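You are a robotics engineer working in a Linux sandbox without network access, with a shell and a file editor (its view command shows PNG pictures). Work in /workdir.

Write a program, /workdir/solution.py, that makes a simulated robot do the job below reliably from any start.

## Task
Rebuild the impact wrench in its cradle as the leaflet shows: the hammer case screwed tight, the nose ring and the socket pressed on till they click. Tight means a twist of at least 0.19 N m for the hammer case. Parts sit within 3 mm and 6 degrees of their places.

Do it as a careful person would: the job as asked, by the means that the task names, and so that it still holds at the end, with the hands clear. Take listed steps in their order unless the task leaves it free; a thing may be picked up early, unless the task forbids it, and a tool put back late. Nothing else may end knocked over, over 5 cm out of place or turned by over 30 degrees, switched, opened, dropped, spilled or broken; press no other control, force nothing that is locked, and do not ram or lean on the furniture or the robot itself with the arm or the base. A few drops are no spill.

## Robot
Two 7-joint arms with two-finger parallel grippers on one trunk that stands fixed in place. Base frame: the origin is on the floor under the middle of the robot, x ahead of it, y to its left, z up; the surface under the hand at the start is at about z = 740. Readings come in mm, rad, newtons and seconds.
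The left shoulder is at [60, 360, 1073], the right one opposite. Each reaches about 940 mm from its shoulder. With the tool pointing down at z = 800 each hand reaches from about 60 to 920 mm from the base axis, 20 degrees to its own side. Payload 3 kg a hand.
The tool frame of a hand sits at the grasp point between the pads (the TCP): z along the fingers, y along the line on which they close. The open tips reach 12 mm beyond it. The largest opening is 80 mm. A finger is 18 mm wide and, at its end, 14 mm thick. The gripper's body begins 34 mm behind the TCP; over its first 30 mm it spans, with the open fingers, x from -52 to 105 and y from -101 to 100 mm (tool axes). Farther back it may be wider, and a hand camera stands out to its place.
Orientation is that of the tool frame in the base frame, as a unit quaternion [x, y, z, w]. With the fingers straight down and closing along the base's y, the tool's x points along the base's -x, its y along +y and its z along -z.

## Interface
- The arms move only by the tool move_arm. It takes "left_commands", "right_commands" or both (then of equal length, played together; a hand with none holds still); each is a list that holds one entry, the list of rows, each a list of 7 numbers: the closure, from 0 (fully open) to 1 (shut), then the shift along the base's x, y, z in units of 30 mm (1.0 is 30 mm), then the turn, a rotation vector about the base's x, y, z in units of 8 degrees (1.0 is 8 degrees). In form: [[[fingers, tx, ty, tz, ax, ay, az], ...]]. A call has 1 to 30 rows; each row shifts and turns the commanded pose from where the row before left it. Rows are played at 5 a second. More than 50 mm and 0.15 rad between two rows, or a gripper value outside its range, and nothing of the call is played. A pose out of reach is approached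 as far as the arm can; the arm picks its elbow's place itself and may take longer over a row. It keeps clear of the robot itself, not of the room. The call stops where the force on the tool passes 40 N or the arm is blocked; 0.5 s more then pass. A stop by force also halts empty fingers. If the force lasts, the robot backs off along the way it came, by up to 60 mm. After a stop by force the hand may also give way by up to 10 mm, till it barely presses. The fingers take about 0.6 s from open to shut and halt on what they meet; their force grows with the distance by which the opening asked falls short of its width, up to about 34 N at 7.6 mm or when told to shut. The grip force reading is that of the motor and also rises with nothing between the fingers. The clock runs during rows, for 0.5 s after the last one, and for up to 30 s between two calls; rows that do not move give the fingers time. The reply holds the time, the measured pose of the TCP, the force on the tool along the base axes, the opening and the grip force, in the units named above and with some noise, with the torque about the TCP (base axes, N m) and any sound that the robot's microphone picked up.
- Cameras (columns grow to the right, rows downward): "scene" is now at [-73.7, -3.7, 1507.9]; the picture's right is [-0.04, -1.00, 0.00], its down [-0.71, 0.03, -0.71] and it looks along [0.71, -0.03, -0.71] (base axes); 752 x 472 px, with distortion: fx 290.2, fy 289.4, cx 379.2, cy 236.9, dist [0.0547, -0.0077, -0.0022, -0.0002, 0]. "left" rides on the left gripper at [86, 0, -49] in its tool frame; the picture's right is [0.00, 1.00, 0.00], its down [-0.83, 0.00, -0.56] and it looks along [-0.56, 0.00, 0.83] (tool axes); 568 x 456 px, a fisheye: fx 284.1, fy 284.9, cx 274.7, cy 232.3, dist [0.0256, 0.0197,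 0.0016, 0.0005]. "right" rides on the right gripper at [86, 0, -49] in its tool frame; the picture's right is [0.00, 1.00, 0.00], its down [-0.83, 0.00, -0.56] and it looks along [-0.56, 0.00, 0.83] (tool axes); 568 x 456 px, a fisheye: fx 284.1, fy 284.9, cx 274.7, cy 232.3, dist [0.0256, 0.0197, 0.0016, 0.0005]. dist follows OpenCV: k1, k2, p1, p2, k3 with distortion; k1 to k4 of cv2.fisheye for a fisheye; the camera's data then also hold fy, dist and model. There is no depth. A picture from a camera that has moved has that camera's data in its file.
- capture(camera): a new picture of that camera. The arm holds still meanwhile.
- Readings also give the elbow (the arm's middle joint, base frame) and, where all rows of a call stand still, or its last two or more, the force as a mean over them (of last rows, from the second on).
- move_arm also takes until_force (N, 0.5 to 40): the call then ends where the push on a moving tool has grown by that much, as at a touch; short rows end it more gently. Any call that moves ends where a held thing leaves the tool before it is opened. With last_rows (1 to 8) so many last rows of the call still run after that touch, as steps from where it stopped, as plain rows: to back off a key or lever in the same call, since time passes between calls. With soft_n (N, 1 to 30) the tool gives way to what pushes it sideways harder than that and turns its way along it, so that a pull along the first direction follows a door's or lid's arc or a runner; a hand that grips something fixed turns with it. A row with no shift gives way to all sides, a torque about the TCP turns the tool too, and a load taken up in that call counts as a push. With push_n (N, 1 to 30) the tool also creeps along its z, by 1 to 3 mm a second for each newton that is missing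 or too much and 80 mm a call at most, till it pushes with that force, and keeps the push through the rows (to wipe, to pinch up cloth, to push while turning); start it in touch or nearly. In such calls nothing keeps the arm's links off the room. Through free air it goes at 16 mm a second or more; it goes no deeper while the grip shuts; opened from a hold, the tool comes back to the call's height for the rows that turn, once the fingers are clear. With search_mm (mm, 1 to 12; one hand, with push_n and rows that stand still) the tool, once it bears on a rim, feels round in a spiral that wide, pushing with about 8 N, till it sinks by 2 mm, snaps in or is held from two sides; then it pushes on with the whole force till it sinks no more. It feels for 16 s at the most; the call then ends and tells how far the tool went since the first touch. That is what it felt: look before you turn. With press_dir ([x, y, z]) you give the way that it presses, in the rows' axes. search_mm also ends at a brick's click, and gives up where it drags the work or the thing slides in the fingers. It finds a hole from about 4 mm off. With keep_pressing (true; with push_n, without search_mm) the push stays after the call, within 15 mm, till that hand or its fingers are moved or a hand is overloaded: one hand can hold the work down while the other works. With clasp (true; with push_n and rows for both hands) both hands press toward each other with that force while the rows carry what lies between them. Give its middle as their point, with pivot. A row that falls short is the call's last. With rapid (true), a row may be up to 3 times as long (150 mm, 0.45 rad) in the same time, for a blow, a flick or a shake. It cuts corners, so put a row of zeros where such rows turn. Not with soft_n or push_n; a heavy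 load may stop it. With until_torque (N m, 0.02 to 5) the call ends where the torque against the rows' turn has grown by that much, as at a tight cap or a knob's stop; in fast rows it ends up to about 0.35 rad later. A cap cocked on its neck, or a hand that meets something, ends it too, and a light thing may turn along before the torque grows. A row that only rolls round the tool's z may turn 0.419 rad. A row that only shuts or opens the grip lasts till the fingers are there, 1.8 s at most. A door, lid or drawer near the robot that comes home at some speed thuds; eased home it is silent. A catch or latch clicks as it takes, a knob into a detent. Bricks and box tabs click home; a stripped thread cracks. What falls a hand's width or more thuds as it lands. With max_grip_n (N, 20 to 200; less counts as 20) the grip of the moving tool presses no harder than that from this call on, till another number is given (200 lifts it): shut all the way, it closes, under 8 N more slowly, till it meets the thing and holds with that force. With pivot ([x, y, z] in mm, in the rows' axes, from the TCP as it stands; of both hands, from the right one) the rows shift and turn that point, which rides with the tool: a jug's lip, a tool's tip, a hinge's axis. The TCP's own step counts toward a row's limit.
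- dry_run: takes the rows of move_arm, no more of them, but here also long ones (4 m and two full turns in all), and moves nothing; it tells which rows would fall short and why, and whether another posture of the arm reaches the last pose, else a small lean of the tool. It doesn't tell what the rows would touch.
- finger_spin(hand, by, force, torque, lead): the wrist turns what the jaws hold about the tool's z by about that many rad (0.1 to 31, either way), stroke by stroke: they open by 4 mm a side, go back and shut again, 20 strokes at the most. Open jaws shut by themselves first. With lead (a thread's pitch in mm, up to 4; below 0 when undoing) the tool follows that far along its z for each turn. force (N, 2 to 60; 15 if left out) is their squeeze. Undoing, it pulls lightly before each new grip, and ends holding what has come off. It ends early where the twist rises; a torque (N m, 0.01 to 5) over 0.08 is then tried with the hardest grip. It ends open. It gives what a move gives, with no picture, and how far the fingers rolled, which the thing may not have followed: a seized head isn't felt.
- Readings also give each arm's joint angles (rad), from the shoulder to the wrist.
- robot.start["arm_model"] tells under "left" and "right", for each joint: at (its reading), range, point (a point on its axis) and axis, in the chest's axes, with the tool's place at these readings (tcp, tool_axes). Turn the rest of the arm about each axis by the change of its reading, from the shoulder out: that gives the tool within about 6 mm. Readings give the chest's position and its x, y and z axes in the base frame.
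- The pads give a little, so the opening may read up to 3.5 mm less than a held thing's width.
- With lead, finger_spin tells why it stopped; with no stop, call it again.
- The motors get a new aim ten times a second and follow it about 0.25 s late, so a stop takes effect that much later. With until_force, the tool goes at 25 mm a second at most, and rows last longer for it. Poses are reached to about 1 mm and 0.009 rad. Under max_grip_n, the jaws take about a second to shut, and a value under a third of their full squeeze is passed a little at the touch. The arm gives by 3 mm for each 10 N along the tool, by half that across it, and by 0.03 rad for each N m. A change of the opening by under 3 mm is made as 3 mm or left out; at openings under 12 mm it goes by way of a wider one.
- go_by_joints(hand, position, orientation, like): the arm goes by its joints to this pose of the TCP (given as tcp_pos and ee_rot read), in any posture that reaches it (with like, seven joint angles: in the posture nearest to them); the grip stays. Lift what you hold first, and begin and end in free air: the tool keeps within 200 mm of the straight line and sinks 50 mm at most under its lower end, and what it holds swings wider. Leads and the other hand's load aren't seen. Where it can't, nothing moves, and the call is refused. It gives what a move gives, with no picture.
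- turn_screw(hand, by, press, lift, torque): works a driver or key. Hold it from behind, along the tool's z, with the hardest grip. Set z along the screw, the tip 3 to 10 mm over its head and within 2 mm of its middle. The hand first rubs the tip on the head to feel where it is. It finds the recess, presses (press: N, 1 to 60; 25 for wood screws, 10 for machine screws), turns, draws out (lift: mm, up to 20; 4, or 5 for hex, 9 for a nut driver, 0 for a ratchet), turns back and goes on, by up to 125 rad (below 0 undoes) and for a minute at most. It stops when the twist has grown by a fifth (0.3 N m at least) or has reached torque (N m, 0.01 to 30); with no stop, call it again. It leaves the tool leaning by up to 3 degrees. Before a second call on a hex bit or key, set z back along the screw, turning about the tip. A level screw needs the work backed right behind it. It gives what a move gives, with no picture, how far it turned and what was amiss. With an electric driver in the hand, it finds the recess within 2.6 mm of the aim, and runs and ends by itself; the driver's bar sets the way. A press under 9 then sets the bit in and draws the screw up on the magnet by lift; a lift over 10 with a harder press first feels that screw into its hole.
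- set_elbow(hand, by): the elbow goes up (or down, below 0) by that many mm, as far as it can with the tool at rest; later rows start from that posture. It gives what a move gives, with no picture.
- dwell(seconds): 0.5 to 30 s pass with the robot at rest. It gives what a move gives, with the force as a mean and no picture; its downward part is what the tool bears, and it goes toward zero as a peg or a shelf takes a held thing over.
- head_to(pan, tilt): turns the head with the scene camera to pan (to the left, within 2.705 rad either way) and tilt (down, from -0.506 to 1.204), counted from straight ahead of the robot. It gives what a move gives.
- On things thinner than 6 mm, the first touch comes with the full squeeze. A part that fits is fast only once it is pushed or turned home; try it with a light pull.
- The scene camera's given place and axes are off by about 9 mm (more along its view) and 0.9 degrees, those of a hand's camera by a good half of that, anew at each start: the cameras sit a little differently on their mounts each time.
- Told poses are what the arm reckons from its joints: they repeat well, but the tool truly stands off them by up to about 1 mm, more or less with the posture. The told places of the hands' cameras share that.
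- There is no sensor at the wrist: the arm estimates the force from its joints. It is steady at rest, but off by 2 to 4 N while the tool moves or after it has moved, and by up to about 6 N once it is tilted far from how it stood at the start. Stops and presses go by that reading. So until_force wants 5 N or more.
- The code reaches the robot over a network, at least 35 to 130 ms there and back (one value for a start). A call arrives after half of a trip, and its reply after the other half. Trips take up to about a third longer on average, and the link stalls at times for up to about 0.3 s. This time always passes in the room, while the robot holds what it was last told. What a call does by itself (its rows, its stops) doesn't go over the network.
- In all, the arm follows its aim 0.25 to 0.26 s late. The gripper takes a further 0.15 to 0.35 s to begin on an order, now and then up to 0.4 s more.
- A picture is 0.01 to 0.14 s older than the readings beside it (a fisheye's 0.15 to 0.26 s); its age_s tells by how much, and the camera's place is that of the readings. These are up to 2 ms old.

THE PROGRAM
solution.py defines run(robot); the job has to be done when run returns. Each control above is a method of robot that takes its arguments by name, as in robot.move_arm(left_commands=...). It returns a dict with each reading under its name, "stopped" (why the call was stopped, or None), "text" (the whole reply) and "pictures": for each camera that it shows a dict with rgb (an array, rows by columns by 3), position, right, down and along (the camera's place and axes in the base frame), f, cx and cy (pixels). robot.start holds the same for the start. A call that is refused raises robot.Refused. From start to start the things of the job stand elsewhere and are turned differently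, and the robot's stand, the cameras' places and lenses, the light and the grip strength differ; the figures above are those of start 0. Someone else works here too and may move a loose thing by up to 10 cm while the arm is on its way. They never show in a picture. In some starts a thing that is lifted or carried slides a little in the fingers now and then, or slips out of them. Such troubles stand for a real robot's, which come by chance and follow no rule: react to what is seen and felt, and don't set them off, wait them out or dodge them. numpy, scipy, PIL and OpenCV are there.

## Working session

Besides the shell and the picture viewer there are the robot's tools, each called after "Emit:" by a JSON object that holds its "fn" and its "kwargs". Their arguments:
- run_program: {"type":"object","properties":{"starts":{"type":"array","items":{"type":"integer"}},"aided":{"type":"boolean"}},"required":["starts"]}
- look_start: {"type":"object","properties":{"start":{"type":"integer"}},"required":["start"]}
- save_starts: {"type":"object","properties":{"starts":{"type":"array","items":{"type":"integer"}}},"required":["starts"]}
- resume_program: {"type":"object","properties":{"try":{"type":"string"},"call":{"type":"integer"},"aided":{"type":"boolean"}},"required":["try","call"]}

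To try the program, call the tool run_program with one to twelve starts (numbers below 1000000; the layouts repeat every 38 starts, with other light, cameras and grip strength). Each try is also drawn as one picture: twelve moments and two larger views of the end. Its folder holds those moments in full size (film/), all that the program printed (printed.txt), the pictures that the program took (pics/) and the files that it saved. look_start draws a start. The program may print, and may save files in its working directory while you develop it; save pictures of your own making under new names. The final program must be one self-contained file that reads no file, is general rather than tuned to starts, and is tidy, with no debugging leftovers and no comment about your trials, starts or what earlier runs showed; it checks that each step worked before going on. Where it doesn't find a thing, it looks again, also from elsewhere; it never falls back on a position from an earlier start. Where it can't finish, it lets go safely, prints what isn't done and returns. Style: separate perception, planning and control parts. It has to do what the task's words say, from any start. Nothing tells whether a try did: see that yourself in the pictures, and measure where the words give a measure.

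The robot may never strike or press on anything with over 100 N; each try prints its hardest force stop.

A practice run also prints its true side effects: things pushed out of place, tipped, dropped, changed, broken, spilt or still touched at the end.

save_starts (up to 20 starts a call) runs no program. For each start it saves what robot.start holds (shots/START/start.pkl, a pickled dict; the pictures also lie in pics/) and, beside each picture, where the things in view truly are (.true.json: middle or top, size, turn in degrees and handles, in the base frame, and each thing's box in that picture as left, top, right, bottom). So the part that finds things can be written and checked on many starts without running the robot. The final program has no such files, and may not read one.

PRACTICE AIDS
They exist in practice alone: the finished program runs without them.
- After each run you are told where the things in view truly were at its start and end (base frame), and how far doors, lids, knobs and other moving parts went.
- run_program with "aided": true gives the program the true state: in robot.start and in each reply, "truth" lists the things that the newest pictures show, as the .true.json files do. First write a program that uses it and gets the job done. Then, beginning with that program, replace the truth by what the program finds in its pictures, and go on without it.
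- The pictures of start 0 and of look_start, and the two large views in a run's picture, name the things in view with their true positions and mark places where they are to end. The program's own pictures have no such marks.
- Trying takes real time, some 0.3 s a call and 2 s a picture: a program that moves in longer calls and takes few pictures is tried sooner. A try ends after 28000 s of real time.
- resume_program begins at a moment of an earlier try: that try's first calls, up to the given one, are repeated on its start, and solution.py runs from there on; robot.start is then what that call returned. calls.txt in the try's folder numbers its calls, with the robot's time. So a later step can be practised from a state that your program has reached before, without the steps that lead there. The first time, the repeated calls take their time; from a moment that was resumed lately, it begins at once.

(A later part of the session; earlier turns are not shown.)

```bash
cd /workdir && wc -l src/*.py && cat src/49_bench.py
```

```text
    13 src/00_head.py
   219 src/10_geometry.py
   161 src/20_models.py
   157 src/30_view.py
   137 src/35_calib.py
   159 src/40_search.py
   184 src/45_scene.py
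   139 src/48_close.py
   116 src/49_bench.py
   202 src/50_space.py
   245 src/55_plan.py
   184 src/60_control.py
    86 src/70_survey.py
   416 src/75_job.py
  2418 total
class Bench:
    """What is known: the housing, the fixed things, the loose parts and those built in so far."""

    def __init__(self, housing, boards, leaflet):
        self.housing, self.grounds = housing, boards + [(BASE_PLATE, housing)]
        self.fixtures = [(HOUSING, housing), (HANDLE, housing), (LEAFLET, leaflet)]
        self.loose, self.stack, self.barred = [], [], []
        self.bare = {}

    @cached_property
    def ground(self):
        return Relief(self.grounds + self.fixtures, self.housing.p[1] - WALL_FROM_BORE)

    @property
    def work(self):
        """The housing and all that is in it."""
        return [(HOUSING, self.housing)] + [thing.solid for thing in self.stack]

    def relief(self, more=(), but=None):
        solids = [thing.solid for thing in self.loose + self.stack if thing is not but] + list(more)
        return Relief(solids, self.ground.wall_y, self.ground, self.barred)

    def screens(self, thing):
        """The solids that may hide a thing."""
        near = [other.solid for other in self.loose + self.stack
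                if other is not thing and np.linalg.norm((other.middle - thing.middle)[:2]) < 130]
        return near + self.grounds + self.fixtures[:2]

    def neighbours(self, thing):
        """The loose things that may keep the fingers from a thing, the nearest first."""
        gaps = {other: other.part.shape.distance(other.pose.local(thing.pose(thing.part.shape.skin))).min()
                for other in self.loose if other is not thing}
        return [other for other in sorted(gaps, key=gaps.get) if gaps[other] < 50]

    def side_of(self, point):
        return "left" if point[1] > self.housing.p[1] else "right"

    def area(self, side):
        """The box (x from, x to, y from, y to) in which an arm looks for parts."""
        x, y = self.housing.p[:2]
        return (x - 190, x + 330, *sorted([y - 20 * SIDES[side], y + 620 * SIDES[side]]))

    @property
    def next_part(self):
        return STEPS[len(self.stack)]

    @property
    def missing(self):
        """The parts that are neither built in nor known to lie somewhere."""
        return list((Counter(STEPS[len(self.stack):]) - Counter(thing.part for thing in self.loose)).elements())

    def add(self, thing, home, fast):
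        """Counts a thing as built in if it is fast and at home, else as loose. Tells which."""
        done = fast and is_home(thing, home)
        (self.stack if done else self.loose).append(thing)
        return done

    def verify_stack(self, views):
        """Takes the tallest part, and those after it, off the stack if it no longer stands there."""
        if views and self.stack and not self.latest(CASE.name):
            tallest = max(self.stack, key=lambda thing: thing.pose.p[2] + thing.part.shape.height)
            others = [(HOUSING, self.housing)] + [thing.solid for thing in self.stack if thing is not tallest]
            if refit(views, tallest, others, (0.5, 0.5, 0.5), (0.5, 0.5, 3)).score < 0.25:
                del self.stack[self.stack.index(tallest):]

    def explore(self, side, views, wanted, tumbled):
        """Adds those of the wanted parts that the views show to the loose ones, and notes the bare places."""
        def odd():
            return oddness(chart, self.grounds, self.fixtures + [thing.solid for thing in self.loose + self.stack])

        chart = Chart(views, self.area(side), TABLE + 13, self.work + self.fixtures[1:2])
        self.loose += find_parts(views, chart, odd(), wanted, tumbled, self.housing)
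        self.bare[side] = chart, (cv2.GaussianBlur(odd(), (0, 0), 2.5) < 0.5) & (chart.count > 1)

    def review(self, side, views):
        """Forgets the loose things that are gone from their places and searches for all that is missing."""
        for thing in list(self.loose):
            near = best_views(views, thing.middle, 0.5 * thing.part.shape.radius)
            if len(near) > 1 and self.side_of(thing.middle) == side:
                self.loose.remove(thing)
                seen = refit(near, thing, ())
                still_there = seen.score * tone_match(near, seen.part, seen.pose) > max(0.36, 0.6 * thing.score)
                if still_there and seen.part in self.missing:
                    self.loose.append(seen)
        self.explore(side, views, self.missing, True)

    def waiting_places(self, arm, thing, relief):
        """Lists of poses in which a part could be put down, the better ones first."""
        shape = thing.part.shape
        for tilt in [0] * (thing.part is not ROTOR) + [90] * thing.part.can_lie + [thing.pose.tilt]:
            radius = shape.radius if tilt else np.linalg.norm(shape.skin[:, :2], axis=1).max()
            for spot in free_spots(arm, *self.bare[arm.side], relief, radius):
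                yield rests(arm, thing, spot, tilt)

    def latest(self, name):
        return next((thing for thing in reversed(self.stack) if thing.part.name == name), None)

    def entry(self, part, home):
        """How far above its home a part is just clear of the work."""
        return max(0.0, -self.relief().gap(home(part.shape.skin), 3))

    def homes(self, part):
        """The poses in which a part is in its place, one for each way that it may be turned."""
        mate = self.latest(part.mate)
        middle = mate.pose(mate.part.shape.height * UP) if mate else self.housing.p
        yaw = self.housing.yaw + (part.yaw or 0)
        if part is PLANET:
            taken = [thing.middle for thing in self.stack if thing.part is PLANET]
            pins = [mate.pose((*pin, mate.part.shape.height)) for pin in PINS]
            middle = max((pin for pin in pins if all(np.linalg.norm((pin - p)[:2]) > 8 for p in taken)),
                         key=lambda pin: pin @ level(yaw))
        elif part in (CAM_SHAFT, SOCKET):
            yaw = mate.pose.yaw
        place = (*middle[:2], self.housing.p[2] + part.seat)
        period = {SOCKET: 90, PLANET: 5}.get(part, part.shape.period or 15)
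        return [Pose(turn(UP, yaw + more), place) for more in range(0, 360, period)]
```

```bash
cd /workdir && cat src/75_job.py
```

```text
# ======================================================================
# The job
# ======================================================================

CASE_PITCH, CASE_RISE, CASE_TORQUE = 1.5, 5.0, 0.3
PRESS_OPENINGS = {NOSE_RING: 37, SOCKET: 6}
NUDGES = [(0, 0, 0), (0, 0, 0), (0.9, 0, 0), (-0.9, 0, 0), (0, 0.9, 0), (0, -0.9, 0)]


class Job:
    """Takes the parts one after the other and builds them in."""

    def __init__(self, robot):
        readings = {key: value for key, value in robot.start.items() if key != "pictures"}
        self.arms = {side: Arm(robot, side, readings) for side in SIDES}
        self.robot, self.bench = robot, None
        self.worker, self.attempts, self.searches, self.work_in_doubt = self.arms["left"], 0, 0, False

    @property
    def watcher(self):
        return self.other(self.worker)

    def other(self, arm):
        return next(other for other in self.arms.values() if other is not arm)

    # ---- getting about

    def relief(self, arm, more=(), but=None):
        return self.bench.relief(self.other(arm).hand + list(more), but)

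    def go(self, arm, final, more=(), short=0.0):
        """Takes the tool over everything to a pose, or to that pose shifted by short, and brings it to rest."""
        relief, goal, arrived = self.relief(arm, more), final.shifted(short), False
        try:
            arrived = arm.travel(plan_route(arm, goal, final, relief))
        except Refusal:
            detour = open_air(arm, self.bench.housing)
            with suppress(Refusal):
                arrived = (arm.travel(plan_route(arm, detour, detour, relief) or straight_route(arm, detour, relief))
                           and arm.travel(plan_route(arm, goal, final, relief)))
        if not arrived:
            arm.check_load()
            self.bench.barred.append(final)
            raise Mishap(f"the {arm.side} hand did not get to where it was sent")

    def park(self, arm, bearing=0.0, more=()):
        goal = station(arm, self.bench.housing, self.bench.relief(more), bearing)
        if np.linalg.norm(goal.p - arm.aim.p) > 5:
            arm.set_opening(80)
            self.go(arm, goal, more)

    def work_with(self, side, more=()):
        """Gives the work to one arm and takes the other out of its way."""
        self.worker = self.arms[side]
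        self.park(self.watcher, more=more)
        return self.worker

    # ---- looking

    def close_views(self, thing):
        """Two pictures of a thing from close by."""
        arm, views = self.worker, []
        arm.set_opening(80)
        for tool in viewpoints(arm, thing, self.relief(arm, [thing.solid]), self.bench.screens(thing)):
            self.go(arm, tool, [thing.solid])
            views.append(arm.look())
        return views

    def work_views(self, thing):
        """Close views of the work, lined up with it, where the thing may be on top."""
        views = self.close_views(thing)
        for view in views:
            register(view, self.bench.work, [thing.solid])
        return views

    def twin_views(self, thing):
        """A view of the work from each hand, the worker's first, and how far that one was off."""
        views = [self.worker.look(), self.watcher.look()]
        eye = views[0].eye
        for view in views:
            register(view, self.bench.work, self.worker.hand + [thing.solid])
        return views, views[0].eye - eye

    def search(self, side, aside):
        """Looks over one half of the bench anew, from places that lie aside of the survey's."""
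        unseen = [(self.bench.next_part.shape, self.bench.homes(self.bench.next_part)[0].shifted(30 * UP))]
        arm, views = self.work_with(side, unseen), []
        arm.set_opening(80)
        for stop in SURVEY + CLOSE_SURVEY:
            with suppress(Mishap):
                self.go(arm, self.relief(arm, unseen).raised(survey_pose(side, self.bench.housing.p + aside, stop)), unseen)
            views.append(arm.look())
        self.bench.review(side, views)

    def seek(self, part):
        """One more search for a part that is not known to lie anywhere, each time from elsewhere."""
        self.searches += 1
        if self.searches > 2 * len(ASIDES):
            raise GiveUp(f"the {part.name} is not to be found")
        if self.searches == 2 and self.inspect_work(0.35):
            return
        arm = self.worker if self.searches == 1 else self.watcher
        self.search(arm.side, ASIDES[(self.searches - 1) // 2])

    def inspect_work(self, least_score):
        """Tells whether a lost part lies on the work; if not, makes sure that the tallest part still stands."""
        part = self.bench.next_part
        expected = Thing(part, self.bench.homes(part)[0])
        self.work_with(self.worker.side, [expected.solid])
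        views = self.work_views(Thing(part, expected.pose.shifted(10 * UP)))
        if part in self.bench.missing:
            seen = find_on_work(views, part, expected.pose, self.bench.screens(expected))
            if seen.score > least_score:
                self.bench.add(seen, expected.pose, part not in (CASE, NOSE_RING, SOCKET))
                return True
        self.bench.verify_stack(views)
        return False

    def locate(self, thing):
        """Corrects a loose thing's pose by close views, or else forgets it. Tells whether it is there."""
        self.work_with(self.bench.side_of(thing.middle))
        views = self.close_views(thing)
        seen = recognise(views, thing, -7, 7, self.bench.screens(thing))
        if seen.score < (0.36 if self.searches < 2 else 0.3):
            self.bench.loose.remove(thing)
            return False
        thing.pose, thing.score = (drive_end_first(views, seen) if thing.part is SOCKET else seen).pose, seen.score
        return True

    # ---- taking and putting down

    def reach_for(self, grasp):
        """Brings the open fingers round a thing, after a last look at it. Returns the thing as seen."""
        arm, thing = self.worker, Thing(grasp.thing.part, grasp.tool @ grasp.load.pose)
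        arm.set_opening(grasp.opening)
        self.go(arm, grasp.tool, short=-HOVER * grasp.tool.axis)
        seen = refit([arm.look()], thing, self.bench.screens(grasp.thing), (2, 2, 0.03), (0.1, 0.1, 0.1))
        if seen.score < 0.25 or np.linalg.norm(seen.middle - thing.middle) > 2.5:
            raise Mishap(f"the {thing.part.name} has moved")
        tool = grasp.tool.shifted(seen.middle - thing.middle)
        arm.move(*[tool.shifted(-way * tool.axis) for way in (7, 4, 2, 1, 0)], pace=5, still=2, until_force=8)
        contact, planned = (pad_contact(seen.part, seen.pose.inv() @ pose) for pose in (arm.pose.shifted(tool.axis), tool))
        if np.linalg.norm(arm.pose.p - tool.p) > 5 or contact < min(0.8 * planned, 6):
            arm.back_off(HOVER)
            raise Mishap(f"the fingers met something on their way to the {thing.part.name}")
        return seen

    def pick(self, grasp):
        """Takes a loose thing; a grasp that fails is not tried twice."""
        arm = self.worker
        try:
            seen = self.reach_for(grasp)
            held = arm.pose.inv() @ seen.pose
            pinch = held.inv().p[2] * UP
            arm.grip(Thing(seen.part, held.shifted((0, -held(pinch)[1], 0))))
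        except Mishap:
            self.bench.barred.append(grasp.tool)
            raise
        self.bench.loose.remove(grasp.thing)
        self.searches = 0

    def put_down(self, choices):
        """Sets the load on the bench, in the first of the listed places that the hand can reach."""
        arm, load = self.worker, self.worker.load
        for homes in choices:
            setting = best_setting(arm, load, homes, self.relief(arm), 8)
            if setting:
                self.go(arm, setting.tool, short=20 * UP)
                arm.move(setting.tool.shifted((setting.fall - 1.5) * UP), pace=1.5, still=2, until_force=5)
                self.bench.loose.append(Thing(load.part, setting.home, 0.4))
                return arm.let_go(HOVER)
        raise GiveUp(f"there is no place to put the {load.part.name} down")

    def relocate(self, thing):
        """Moves a thing to a place from which it is easier to build in. Tells whether there was a way."""
        arm = self.worker
        places = self.bench.waiting_places(arm, thing, self.relief(arm))
        plan = relocation(arm, thing, places, self.bench.homes(thing.part), self.relief(arm, but=thing))
        if plan:
            self.pick(plan.grasp)
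            self.put_down([[plan.setting.home]])
        return bool(plan)

    def shove(self, thing):
        """Pushes a thing toward free room. Tells whether there was a way."""
        arm = self.worker
        shove = best_shove(arm, thing, self.relief(arm, but=thing))
        if shove:
            self.bench.barred.append(shove.tool)
            self.reach_for(shove)
            arm.move(arm.aim.shifted(shove.shift), pace=2, still=3, until_force=10)
            thing.pose = thing.pose.shifted(0.85 * (arm.pose.p - shove.tool.p) * (1, 1, 0))
            arm.move(arm.aim.shifted(-2 * unit(shove.shift)), still=2)
            arm.back_off(HOVER)
        return bool(shove)

    def shift_aside(self, thing):
        """Moves a thing that cannot be built in as it lies, or else a neighbour that is in the way."""
        for mover in [thing] + self.bench.neighbours(thing):
            if (mover is thing or self.locate(mover)) and (self.relocate(mover) or self.shove(mover)):
                return
        raise Mishap(f"the {thing.part.name} cannot be taken as it lies")

    # ---- setting in

    def measure_load(self):
        """Finds how the load sits in the fingers, against the housing. Tells whether it has slid."""
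        arm = self.worker
        arm.check_load()
        part, held = arm.load.part, arm.load.pose
        views, arm.drift = self.twin_views(Thing(part, arm.pose @ held))
        seen = fit_held(views, part, held, self.bench.work + arm.hand)
        if seen.score < 0.2:
            raise Mishap(f"the {part.name} is not seen in the fingers")
        arm.load = Thing(part, views[0].tool.inv() @ seen.pose)
        return np.linalg.norm(arm.load.pose(part.shape.skin) - held(part.shape.skin), axis=1).max() > 3.5

    def line_up(self, setting):
        """Brings the load over its place until it is seen to sit still. Returns the setting that then fits."""
        arm, part = self.worker, self.worker.load.part

        def best_of(homes):
            return best_setting(arm, arm.load, homes, self.relief(arm), part.fall + 1.5)

        in_place = setting is not None
        for _ in range(4):
            setting = setting or best_of(self.bench.homes(part))
            if setting is None:
                break
            if not in_place:
                self.go(arm, setting.tool, short=(self.bench.entry(part, setting.home) + 16) * UP)
            slid, in_place = self.measure_load(), False
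            setting = best_of([setting.home])
            if setting and not slid:
                return setting
        raise Mishap(f"the {part.name} cannot be set in as it is held")

    def set_in(self):
        """Lowers the load until it is in its place and lets it go. Returns its home."""
        arm, part, setting = self.worker, self.worker.load.part, None
        for nudge in NUDGES:
            setting = self.line_up(setting)
            tool = setting.tool.shifted(-arm.drift)
            above = tool.shifted((max(self.bench.entry(part, setting.home), setting.fall) + 4) * UP + nudge)
            arm.settle(above)
            arm.sink(arm.aim.p[2] - tool.p[2] - setting.fall + 1.5, 6)
            arm.check_load()
            if arm.pose.p[2] - tool.p[2] < max(part.fall, setting.fall) + 1:
                arm.let_go(HOVER)
                return setting.home
            arm.move(above.shifted(2 * UP), pace=4, still=4)
        raise Mishap(f"the {part.name} does not go into its place")

    def look_at_part(self, part, home):
        """A part that was let go at its home, as the hands see it; from closer by if in doubt."""
        expected = Thing(part, home)
        views, _ = self.twin_views(expected)
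        seen = fit_seated(views, part, home, self.bench.work + self.worker.hand)
        if seen.score < 0.36 or not is_home(seen, home):
            seen = find_on_work(self.work_views(expected), part, home, self.bench.screens(expected))
        if seen.score < 0.3:
            raise Mishap(f"the {part.name} is not seen in its place")
        return seen

    # ---- fastening

    def turn_case(self, home, angle):
        """Turns the case from above. Tells whether it has stopped at the full twist and stays so."""
        arm, opening, start = self.worker, CASE.waist[0] + 10, home.shifted(CASE_RISE * UP)
        tool = from_above(arm, start(CASE.holds[0] * UP), self.relief(arm), opening)
        arm.set_opening(opening)
        self.go(arm, tool, [(CASE.shape, start)], 35 * UP)
        arm.move(tool, pace=5, still=2, until_force=8)
        tight = False
        for _ in range(5 if angle > 0 else 1):
            tight = tight or arm.spin(angle, CASE_TORQUE, CASE_PITCH)
        arm.open_to(opening)
        arm.back_off(HOVER)
        return tight

    def screw_on(self, home):
        """Screws the case tight; if it jams askew, turns it back and starts anew."""
        for _ in range(3):
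            tight, seen = self.turn_case(home, 20), self.look_at_part(CASE, home)
            if is_home(seen, home) == tight:
                return seen, tight
            if tight:
                self.turn_case(home, -7)
        raise GiveUp("the hammer case does not screw on tight")

    def press_on(self, part, home):
        """Presses a part down with the fingertips. Tells whether it has clicked."""
        arm, opening, room = self.worker, PRESS_OPENINGS[part], part.fall + 6
        tool = from_above(arm, home((part.shape.height + FINGERTIP) * UP), self.relief(arm), opening)
        arm.set_opening(opening)
        for depth in (14, 22, 26):
            if not arm.heard_click:
                self.go(arm, tool, [(part.shape, home.shifted(part.fall * UP))], room * UP)
                arm.sink(room + depth, 33)
                arm.move(tool.shifted(HOVER * UP), pace=10, still=4)
        return arm.heard_click

    def find_square_drive(self):
        """Measures how the anvil's square drive stands, now that the case is on."""
        anvil, ring = self.bench.latest(ANVIL.name), self.bench.latest(NOSE_RING.name)
        self.work_with(self.worker.side)
        views = self.work_views(Thing(NOSE_RING, ring.pose.shifted(10 * UP)))
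        seen = fit_square(views, anvil, [thing.solid for thing in self.bench.stack[-2:]])
        if seen.score > 0.25:
            anvil.pose = seen.pose

    def find_square_hole(self):
        """Shows the held socket's underside to the other hand, to learn how its square hole is turned."""
        arm, watcher = self.worker, self.watcher
        holding, watching = showing(arm, arm.load.pose, self.bench.housing, self.relief(arm))
        aside = watching.shifted(60 * watcher.outward)
        self.go(arm, holding)
        watcher.move(aside, watching, still=4)
        views = [arm.look(), watcher.look(), watcher.look()]
        watcher.move(aside)
        self.park(watcher)
        arm.check_load()
        seen = fit_held(views[:2], SOCKET, arm.load.pose, arm.hand[:1])
        angle, clear = square_turn(views[1:], seen)
        arm.load = Thing(SOCKET, views[0].tool.inv() @ seen.pose @ Pose(turn(UP, angle)))
        if clear < 0.15:
            raise Mishap("the socket's square hole is not seen")

    # ---- the whole

    def build_in(self, thing):
        """One attempt to bring a loose thing into its place."""
        part = thing.part
        if part is SOCKET:
            self.find_square_drive()
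        if not self.locate(thing):
            return
        arm, relief = self.worker, self.relief(self.worker, but=thing)
        plan = best_plan(arm, grasps(arm, thing, relief), self.bench.homes(part), relief, part.fall)
        if plan is None:
            return self.shift_aside(thing)
        self.park(self.watcher, watching_bearing(self.watcher, plan))
        self.pick(plan.grasp)
        if part is SOCKET:
            self.find_square_hole()
        home = self.set_in()
        if part is CASE:
            seen, fast = self.screw_on(home)
        else:
            fast = part not in PRESS_OPENINGS or self.press_on(part, home)
            seen = self.look_at_part(part, home)
        if not self.bench.add(seen, home, fast):
            raise Mishap(f"the {part.name} does not sit right")

    def free_hand(self):
        arm = self.worker
        if arm.load:
            thing = Thing(arm.load.part, Pose(tool_axes()) @ arm.load.pose)
            self.put_down(self.bench.waiting_places(arm, thing, self.relief(arm)))

    def advance(self):
        """Does the next thing that is due: tidying after a mishap, a search or an attempt."""
        self.free_hand()
        part = self.bench.next_part
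        thing = next((thing for thing in self.bench.loose if thing.part is part), None)
        if self.work_in_doubt:
            self.work_in_doubt = False
            self.inspect_work(0.42)
        elif thing and self.attempts % 6 == 5:
            self.search(self.bench.side_of(thing.middle), ASIDES[self.attempts // 6 % len(ASIDES)])
        elif thing:
            self.build_in(thing)
        else:
            self.seek(part)

    def finish(self):
        """Works until all parts are built in."""
        self.bench = survey(list(self.arms.values()), self.robot.start["pictures"])
        most = 0
        while len(self.bench.stack) < len(STEPS):
            try:
                self.advance()
            except Mishap as mishap:
                print(f"Trying again: {mishap}.")
                self.work_in_doubt |= np.linalg.norm((self.worker.pose.p - self.bench.housing.p)[:2]) < 70
            self.attempts += 1
            if len(self.bench.stack) > most:
                most, self.attempts, self.searches = len(self.bench.stack), 0, 0
                self.bench.barred.clear()
            elif self.attempts > 28:
                raise GiveUp(f"the {self.bench.next_part.name} could not be built in")

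    def clear_hands(self):
        """Puts down what is held and takes both hands away from the work."""
        if self.bench is None:
            return
        with suppress(Mishap, GiveUp):
            self.free_hand()
        with suppress(Mishap):
            if self.worker.load:
                self.worker.sink(self.worker.pose.p[2] - TABLE, 5)
                self.worker.let_go(HOVER)
        for arm in (self.watcher, self.worker):
            with suppress(Mishap):
                self.park(arm)


def run(robot):
    job = Job(robot)
    try:
        job.finish()
        print("The wrench is rebuilt.")
    except GiveUp as reason:
        undone = STEPS[len(job.bench.stack):] if job.bench else STEPS
        print(f"Stopping: {reason}. Not built in: {', '.join(part.name for part in undone)}.")
    job.clear_hands()
```

```bash
cd /workdir && cat src/00_head.py src/10_geometry.py src/20_models.py
```

```text
"""Rebuilds the impact wrench in its cradle, step by step as its leaflet shows."""

from collections import Counter
from contextlib import suppress
from dataclasses import dataclass
from functools import cached_property, lru_cache
from itertools import combinations, product

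import cv2
import numpy as np
from numpy.lib.stride_tricks import sliding_window_view
from scipy.optimize import least_squares
from scipy.spatial.transform import Rotation
# ======================================================================
# Geometry
# ======================================================================

UP = np.array([0.0, 0.0, 1.0])


def unit(v):
    v = np.asarray(v, float)
    return v / (np.linalg.norm(v, axis=-1, keepdims=True) + 1e-12)


def turn(axis, degrees):
    """Rotation matrix about an axis."""
    return Rotation.from_rotvec(unit(axis) * np.radians(degrees)).as_matrix()


def swing(a, b):
    """The shortest rotation that takes direction a to direction b."""
    axis = np.cross(a, b)
    if np.linalg.norm(axis) < 1e-9:
        axis = np.cross(a, [0.3, 0.9, 0.1])
    return turn(axis, angle_between(a, b))


def angle_between(a, b):
    return float(np.degrees(np.arccos(np.clip(unit(a) @ unit(b), -1, 1))))


def heading(v):
    return float(np.degrees(np.arctan2(v[1], v[0])))


def level(degrees):
    """The level direction with this heading."""
    return np.array([np.cos(np.radians(degrees)), np.sin(np.radians(degrees)), 0.0])


def wrap(degrees, period=360.0):
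    return (degrees + period / 2) % period - period / 2


class Pose:
    """A rigid placement: rotation matrix R and position p (mm)."""

    def __init__(self, R=None, p=(0, 0, 0)):
        self.R = np.eye(3) if R is None else np.asarray(R, float)
        self.p = np.array(p, float)

    def __matmul__(self, other):
        return Pose(self.R @ other.R, self.R @ other.p + self.p)

    def __call__(self, points):
        return np.asarray(points, float) @ self.R.T + self.p

    def inv(self):
        return Pose(self.R.T, -self.R.T @ self.p)

    def local(self, points):
        return (np.asarray(points, float) - self.p) @ self.R

    def shifted(self, by):
        return Pose(self.R, self.p + by)

    def turned(self, R, about):
        return Pose(R @ self.R, R @ (self.p - about) + about)

    @property
    def axis(self):
        return self.R[:, 2]

    @property
    def tilt(self):
        return angle_between(self.axis, UP)

    @property
    def yaw(self):
        """The turn about the own axis, as it would be with the axis set upright."""
        return heading((swing(self.axis, UP) @ self.R)[:, 0])


class Shape:
    """A body made of tubes and boxes, with the edges that show in a picture.

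    tubes: (inner radius, outer radius, bottom, top[, x, y]); boxes: (middle, half sizes);
    rims: circles (radius, height[, x, y]); walls: (radius, from, radius, to[, x, y]), the
    outline of a round side; lines: further straight edges; period: the turn about z (degrees)
    after which it looks the same, 0 if it is round; clarity: how well its edges show, less than 1
    if it mirrors its surroundings.
    """

    def __init__(self, tubes=(), boxes=(), rims=(), walls=(), lines=(), box_edges=True, period=0, clarity=1.0):
        def padded(rows, n):
            return np.array([list(r) + [0] * (n - len(r)) for r in rows], float).reshape(-1, n)

        self.tubes, self.rims, self.walls = padded(tubes, 6), padded(rims, 4), padded(walls, 6)
        self.boxes = np.array(boxes, float).reshape(-1, 2, 3)
        self.lines = [np.array(line, float) for line in lines]
        for middle, half in self.boxes if box_edges else ():
            for k, a, b in product(range(3), (-1, 1), (-1, 1)):
                ends = np.roll([[-1, a, b], [1, a, b]], k, axis=1)
                self.lines.append(middle + half * ends)
        self.period, self.clarity = period, clarity
        self._edges = {}

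    def edges(self, step):
        """Points and tangents along all fixed edges, about step mm apart."""
        if step not in self._edges:
            points, tangents = [np.zeros((0, 3))], [np.zeros((0, 3))]
            for r, z, x, y in self.rims:
                n = max(8, int(2 * np.pi * r / step))
                a = (np.arange(n) + 0.5) * 2 * np.pi / n
                points.append(np.c_[x + r * np.cos(a), y + r * np.sin(a), np.full(n, z)])
                tangents.append(np.c_[-np.sin(a), np.cos(a), np.zeros(n)])
            for a, b in self.lines:
                n = max(1, int(np.linalg.norm(b - a) / step))
                points.append(a + (b - a) * ((np.arange(n) + 1) / (n + 1))[:, None])
                tangents.append(np.tile(unit(b - a), (n, 1)))
            self._edges[step] = np.vstack(points), np.vstack(tangents)
        return self._edges[step]

    def outline(self, eye, step):
        """The edge points and tangents that are seen from eye (in the shape's own frame)."""
        points, tangents = ([e] for e in self.edges(step))
        for r0, z0, r1, z1, x, y in self.walls:
            away = np.hypot(eye[0] - x, eye[1] - y)
            cosine = (r0 + (r1 - r0) * (eye[2] - z0) / (z1 - z0)) / max(away, 1e-6)
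            if abs(cosine) > 0.9:
                continue
            n = max(1, int((z1 - z0) / step))
            for side in (-1, 1):
                a = np.arctan2(eye[1] - y, eye[0] - x) + side * np.arccos(cosine)
                low = np.array([x + r0 * np.cos(a), y + r0 * np.sin(a), z0])
                high = np.array([x + r1 * np.cos(a), y + r1 * np.sin(a), z1])
                points.append(low + (high - low) * ((np.arange(n) + 0.5) / n)[:, None])
                tangents.append(np.tile(unit(high - low), (n, 1)))
        points, tangents = np.vstack(points), np.vstack(tangents)
        seen = ~self.hides(points, eye, -0.35)
        return points[seen], tangents[seen]

    def hides(self, points, eye, grow=0.0):
        """For each point: does the shape, grown by some mm, lie between it and the eye?"""
        ray = eye - points + 1e-7
        hidden = np.zeros(len(points), bool)
        if len(self.tubes):
            r_in, r_out, z0, z1, x, y = self.tubes.T[:, :, None]
            ta, tb = (z0 - grow - points[:, 2]) / ray[:, 2], (z1 + grow - points[:, 2]) / ray[:, 2]
            px, py = points[:, 0] - x, points[:, 1] - y
            a = ray[:, 0] ** 2 + ray[:, 1] ** 2
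            nearest = -(px * ray[:, 0] + py * ray[:, 1]) / a
            miss = px * px + py * py - nearest * nearest * a
            outer = np.sqrt(np.maximum((r_out + grow) ** 2 - miss, 0) / a)
            inner = np.sqrt(np.maximum(np.where(r_in > 0, (r_in - grow) ** 2, 0) - miss, 0) / a)
            first = np.maximum(np.maximum(np.minimum(ta, tb), nearest - outer), 0)
            last = np.minimum(np.minimum(np.maximum(ta, tb), nearest + outer), 1)
            in_wall = (first < nearest - inner) | (last > nearest + inner)
            hidden |= ((last > first) & in_wall).any(0)
        if len(self.boxes):
            middle, half = self.boxes[:, :1], self.boxes[:, 1:] + grow
            ta, tb = (middle - half - points) / ray, (middle + half - points) / ray
            first = np.maximum(np.minimum(ta, tb).max(-1), 0)
            hidden |= (np.minimum(np.maximum(ta, tb).min(-1), 1) > first).any(0)
        return hidden

    def distance(self, points):
        """How far each point is outside the shape (below 0: inside)."""
        best = np.full(len(points), np.inf)
        if len(self.tubes):
            r_in, r_out, z0, z1, x, y = self.tubes.T[:, :, None]
            r = np.hypot(points[:, 0] - x, points[:, 1] - y)
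            a = np.maximum(r - r_out, np.where(r_in > 0, r_in - r, -np.inf))
            b = np.maximum(points[:, 2] - z1, z0 - points[:, 2])
            outside = np.hypot(np.maximum(a, 0), np.maximum(b, 0))
            best = (outside + np.minimum(np.maximum(a, b), 0)).min(0)
        if len(self.boxes):
            q = np.abs(points - self.boxes[:, :1]) - self.boxes[:, 1:]
            outside = np.linalg.norm(np.maximum(q, 0), axis=-1)
            best = np.minimum(best, (outside + np.minimum(q.max(-1), 0)).min(0))
        return best

    def surface(self, step):
        """Points all over the shape, step mm apart at most."""
        def span(low, high):
            return np.linspace(low, high, 2 + int((high - low) / step))

        points = []
        for r_in, r_out, z0, z1, x, y in self.tubes:
            for r, z in [(r_out, z) for z in span(z0, z1)] + list(product(span(r_in, r_out)[:-1], (z0, z1))):
                a = np.linspace(0, 2 * np.pi, 6 + int(2 * np.pi * r / step), endpoint=False)
                points.append(np.c_[x + r * np.cos(a), y + r * np.sin(a), np.full(len(a), z)])
        for middle, half in self.boxes:
            for k in range(3):
                sides = [(-h, h) if i == k else span(-h, h) for i, h in enumerate(half)]
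                points.append(middle + np.stack(np.meshgrid(*sides), -1).reshape(-1, 3))
        return np.unique(np.vstack(points).round(3), axis=0)

    @cached_property
    def skin(self):
        return self.surface(4.0)

    @cached_property
    def coarse_skin(self):
        return self.surface(12.0)

    @cached_property
    def fine_skin(self):
        return self.surface(1.9)

    @cached_property
    def height(self):
        return float(self.skin[:, 2].max())

    @cached_property
    def middle(self):
        return (self.skin[:, 2].min() + self.height) / 2 * UP

    @cached_property
    def radius(self):
        return float(np.linalg.norm(self.skin - self.middle, axis=1).max())
# ======================================================================
# Models (mm and degrees; a part's z runs up its axis from its underside)
# ======================================================================

TABLE = 740.0
WALL_FROM_BORE = 610.0
BOARD_THICKNESS = 9.0
FINGERTIP = 12.0
NOMINAL_MOUNT = Pose(np.array([[0, 1, 0], unit([-0.8265, 0, -0.563]), unit([-0.563, 0, 0.8265])]).T, (86, 0, -49))

# The gripper's body, the box at its back, the camera and the wrist, in the tool's frame.
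PALM = Shape(boxes=[((0, 0, -53), (20, 102, 17)), ((0, 0, -92), (31, 102, 22)), ((-40, 0, -65), (12, 17, 19)),
                    ((92, 0, -68), (19, 19, 19)), ((52, 0, -88), (22, 8, 12))],
             tubes=[(0, 46, -270, -110)], box_edges=False)


@lru_cache(maxsize=256)
def fingers(opening):
    """The two fingers in the tool's frame."""
    boxes = []
    for side in (-1, 1):
        boxes += [((0, side * (opening / 2 + 7), FINGERTIP - 9.5), (9, 7, 9.5)),
                  ((0, side * (opening / 2 + 14), -11), (10, 7, 4)),
                  ((0, side * (opening / 2 + 17), -25), (10.5, 10, 10))]
    return Shape(boxes=boxes, box_edges=False)


def board(pegs):
    """A parts board with its pegs (radius, top, x, y)."""
    corners = [(x, y, BOARD_THICKNESS) for x, y in ((125, 105), (-125, 105), (-125, -105), (125, -105))]
    return Shape(tubes=[(0, r, BOARD_THICKNESS, top, x, y) for r, top, x, y in pegs],
                 boxes=[((0, 0, BOARD_THICKNESS / 2), (125, 105, BOARD_THICKNESS / 2))],
                 lines=zip(corners, corners[1:] + corners[:1]), box_edges=False)


BOARDS = {"left": board([(13, 17, 5, 60), (4.5, 22, 5, 60), (15, 18, 5, -2), (11, 18, -70, -12)]
                        + [(r, top, *p) for r, top in ((4.5, 13.5), (2, 20)) for p in ((76, 68), (86, 31), (76, -8))]),
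          "right": board([(5.5, 17, -3, -63), (9, 17, -70, 5), (11, 16.5, -3, 3), (7.5, 22, -3, 3),
                          (11, 16.5, -70, 65), (5, 22, -70, 65)])}

# The housing and its cradle have their origin in the middle of the bore's rim, x along the handle.
HOUSING = Shape(tubes=[(25.4, 27.5, -9, 0), (23.7, 30.6, -56, -9), (31.2, 40.1, -66, -42)],
                boxes=[((43.5, 0, -2), (10.5, 17, 43))],
                rims=[(25.5, 0.2), (27.5, -0.5), (27.6, -8.5), (30.4, -9), (40.1, -42)],
                walls=[(27.6, -8, 27.6, -1), (30.8, -42, 30.8, -9)], box_edges=False)
HANDLE = Shape(boxes=[((66, 0, -15), (12, 17, 50)), ((105, 0, -30), (28, 22, 36)), ((150, 0, -10), (24, 32, 56)),
                      ((150, 0, -45), (22, 55, 22))], box_edges=False)
BASE_PLATE = Shape(boxes=[((73, 0, -69.5), (127, 77.5, 4.3))],
                   lines=[((-40, y, -65.2), (190, y, -65.2)) for y in (-77.5, 77.5)], box_edges=False)
RIM_HEIGHT = 74.2
RED_FROM_BORE = 58.0

# The leaflet's stand has its origin on its foot line and x pointing up its face.
LEAFLET = Shape(boxes=[((100, 0, 0), (100, 450, 0.1))], box_edges=False)
LEAFLET_SLOPE = 60.0

PINS = [12.1 * level(a)[:2] for a in (0, 120, 240)]


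def dog_edges(side):
    """The edges of one of the hammer's two wedge-shaped dogs."""
    corners = [side * np.array(c) for c in ((14, -3.6), (22.2, -6.6), (23, 0), (22.2, 6.6), (14, 3.6))]
    top = [((*a, 29), (*b, 29)) for a, b in zip(corners, corners[1:] + corners[:1])]
    return top + [((*c, 22), (*c, 29)) for c in corners if c[1]]


@dataclass(frozen=True, eq=False)
class Part:
    """A kind of part.

    tone: its colour against the table's (see tones); waist: width, bottom and top of the round
    stretch that the fingers take; holds: heights of the TCP on its axis; seat: the height of its
    underside over the housing's rim when home; fall: how far above that it may be let go;
    mate: the part that centres it; yaw: its turn in the housing, if that matters; can_lie: whether
    it rests on its side; two_way: whether either end may be up; squeeze: how far under its width
    the fingers are told to shut.
    """
    name: str
    shape: Shape
    tone: tuple
    waist: tuple
    holds: tuple
    seat: float
    fall: float = 6.0
    mate: str = None
    yaw: float = None
    can_lie: bool = False
    two_way: bool = False
    squeeze: float = 80.0


STATOR = Part("stator", Shape(
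    tubes=[(19.4, 22.9, 0, 32), (13.2, 19.5, 2, 29)], rims=[(22.8, 0.3), (22.8, 31.7), (19.4, 31.9)],
    walls=[(22.85, 0, 22.85, 32)]),
    tone=(-0.95, 0.13, -0.02), waist=(45.8, 0, 32), holds=(35,), seat=-42.5, fall=26, can_lie=True, two_way=True)
ROTOR = Part("rotor", Shape(
    tubes=[(0, 3.5, 0, 8.5), (0, 12.4, 8.5, 35), (0, 4.9, 35, 64)],
    rims=[(12.2, 8.7), (12.45, 31), (12.4, 35), (5.2, 35), (4.75, 63.8), (3.4, 0)],
    walls=[(12.3, 8.5, 12.4, 35), (4.95, 35, 4.8, 64), (3.5, 0, 3.5, 8)], clarity=0.85),
    tone=(-0.8, 0.25, 0.06), waist=(9.8, 35, 64), holds=(61, 58), seat=-47.5, fall=9, can_lie=True)
PLATE = Part("bearing plate", Shape(
    tubes=[(5.4, 24.2, 0, 11.4), (5.4, 23.7, 11, 12)], rims=[(24.2, 0), (23.7, 11.9), (9.45, 12), (5.4, 11.9)],
    walls=[(24.2, 0, 24.2, 11)]),
    tone=(0.3, -0.3, -0.03), waist=(48.4, 0, 11.5), holds=(16,), seat=-10.5, fall=9.5, mate="rotor")
CARRIER = Part("planet carrier", Shape(
    tubes=[(5.6, 19, 0, 4)] + [(0, 1.95, 4, 18.5, *p) for p in PINS],
    rims=[(18.95, 0.3), (19, 3.9), (5.6, 4), (5.5, 0.3)] + [(1.7, 18.3, *p) for p in PINS],
    walls=[(1.95, 4, 1.95, 18, *p) for p in PINS], period=120),
    tone=(-1.2, -0.25, -0.05), waist=(38, 0, 4), holds=(10,), seat=1.8, mate="rotor", yaw=0)
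PLANET = Part("planet gear", Shape(
    tubes=[(2.35, 6.8, 0, 9)], rims=[(7.1, 0), (7, 9)] + [(2.1, 9)] * 3, walls=[(7.3, 0, 7.3, 9)]),
    tone=(-0.3, 0.85, 0.3), waist=(14.4, 0, 9), holds=(12.5,), seat=6.3, fall=11, mate="planet carrier",
    can_lie=True, two_way=True)
RING_GEAR = Part("ring gear", Shape(
    tubes=[(19.9, 24.3, 0, 14)], rims=[(24.25, 0.2), (24.3, 13.8), (19.9, 13.9), (20, 0.3)],
    walls=[(24.25, 0, 24.25, 14)]),
    tone=(-0.38, -0.05, -0.02), waist=(48.6, 0, 14), holds=(14,), seat=1.8, mate="planet carrier", two_way=True)
CAM_SHAFT = Part("cam shaft", Shape(
    tubes=[(0, 18.5, 0, 5.5), (0, 5.9, 5, 42), (0, 2.9, 42, 49), (0, 2.4, 49, 50)],
    rims=[(18.5, 0), (18.5, 5.5), (5.85, 5.5), (5.75, 41.9), (2.4, 49.6)] + [(2.4, 5.5, *p) for p in PINS],
    walls=[(5.9, 5.5, 5.9, 42), (2.9, 42, 2.9, 49)], period=120),
    tone=(-0.25, -0.24, -0.03), waist=(11.8, 6, 42), holds=(31,), seat=16.2, fall=1.5, mate="planet carrier",
    can_lie=True)
SEAT = Part("spring seat", Shape(
    tubes=[(6.5, 15.9, 0, 3), (6.5, 8.7, 3, 8)], rims=[(15.8, 0.3), (15.85, 2.9), (8.8, 3.3), (8.5, 7.7), (6.5, 7.8)],
    walls=[(8.7, 3, 8.7, 8)]),
    tone=(0.0, 0.78, 0.3), waist=(31.8, 0, 3), holds=(7,), seat=21, fall=16, mate="cam shaft")
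SPRING = Part("spring", Shape(
    tubes=[(10.1, 13.6, 1, 21)], rims=[(13.5, 1.2), (13.5, 20.8), (10.1, 20.9), (10, 1.5)], walls=[(13.9, 2, 13.9, 20)]),
    tone=(-0.5, -1.23, -0.1), waist=(27.6, 1, 21), holds=(16,), seat=24.2, mate="cam shaft", can_lie=True, two_way=True)
HAMMER = Part("hammer", Shape(
    tubes=[(6.5, 23.3, 0, 22)], boxes=[((s * 18.3, 0, 25.5), (4.2, 4.5, 3.5)) for s in (-1, 1)],
    rims=[(23.2, 0.3), (23.3, 22), (6.55, 22)], walls=[(23.25, 0, 23.25, 22)],
    lines=dog_edges(1) + dog_edges(-1), box_edges=False, period=180),
    tone=(-1.15, -0.26, -0.04), waist=(46.6, 0, 22), holds=(18,), seat=34.5, mate="cam shaft", yaw=90, can_lie=True)
ANVIL = Part("anvil", Shape(
    tubes=[(0, 10.4, 0, 7), (0, 8.8, 7, 30.3)],
    boxes=[((0, s * 15.4, 3.5), (3.5, 5.5, 3.5)) for s in (-1, 1)] + [((0, 0, 36.6), (6.2, 6.2, 6.3))],
    rims=[(10.35, 0.3), (10.35, 7), (8.6, 30.3)], walls=[(8.9, 7, 8.9, 30), (10.35, 0, 10.35, 7)], period=180),
    tone=(-0.35, -0.05, 0.0), waist=(17.6, 7, 30), holds=(23,), seat=56.7, fall=3, mate="cam shaft", yaw=90, can_lie=True)
WASHER = Part("thrust washer", Shape(
    tubes=[(9.6, 14.9, 0.3, 3)], rims=[(14.8, 0.6), (14.85, 3), (9.6, 2.8)]),
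    tone=(0.7, -0.2, 0.0), waist=(29.8, 0, 3), holds=(7,), seat=63.7, fall=14, mate="anvil", two_way=True)
CASE = Part("hammer case", Shape(
    tubes=[(28.1, 29.7, 0, 10), (25.2, 29.5, 10, 45), (25.2, 28.4, 45, 76), (10, 23.4, 76, 84), (10, 17.1, 84, 93.4)],
    rims=[(29.5, 0), (28.3, 76), (17.1, 93.2), (10, 93.4)],
    walls=[(29.95, 1, 29.9, 20), (29.75, 20, 29.4, 45), (29.4, 45, 28.5, 75), (17.1, 84, 17.1, 93)],
    clarity=0.8),
    tone=(-0.36, -0.21, -0.03), waist=(58, 10, 76), holds=(79, 72), seat=-9, fall=10, can_lie=True)
NOSE_RING = Part("nose ring", Shape(
    tubes=[(17, 24.6, 1, 9.5), (18, 23, 0, 11)], rims=[(24.6, 1.2), (24.6, 9.3), (17, 9.5), (16.9, 1.2)],
    walls=[(24.85, 1, 24.85, 10)]),
    tone=(-1.03, -0.18, -0.02), waist=(49.4, 1, 10), holds=(12,), seat=75, fall=8, mate="hammer case", two_way=True,
    squeeze=3.0)
SOCKET = Part("socket", Shape(
    tubes=[(7, 13.4, 0, 15), (10, 13.4, 15, 38)], rims=[(13.25, 0.2), (13.25, 37.8)], walls=[(13.45, 0, 13.45, 38)]),
    tone=(-1.2, -0.25, -0.04), waist=(26.9, 0, 38), holds=(26,), seat=87, fall=9, mate="anvil", can_lie=True)

# The leaflet's order.
STEPS = [STATOR, ROTOR, PLATE, CARRIER, PLANET, PLANET, PLANET, RING_GEAR, CAM_SHAFT,
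         SEAT, SPRING, HAMMER, ANVIL, WASHER, CASE, NOSE_RING, SOCKET]
```

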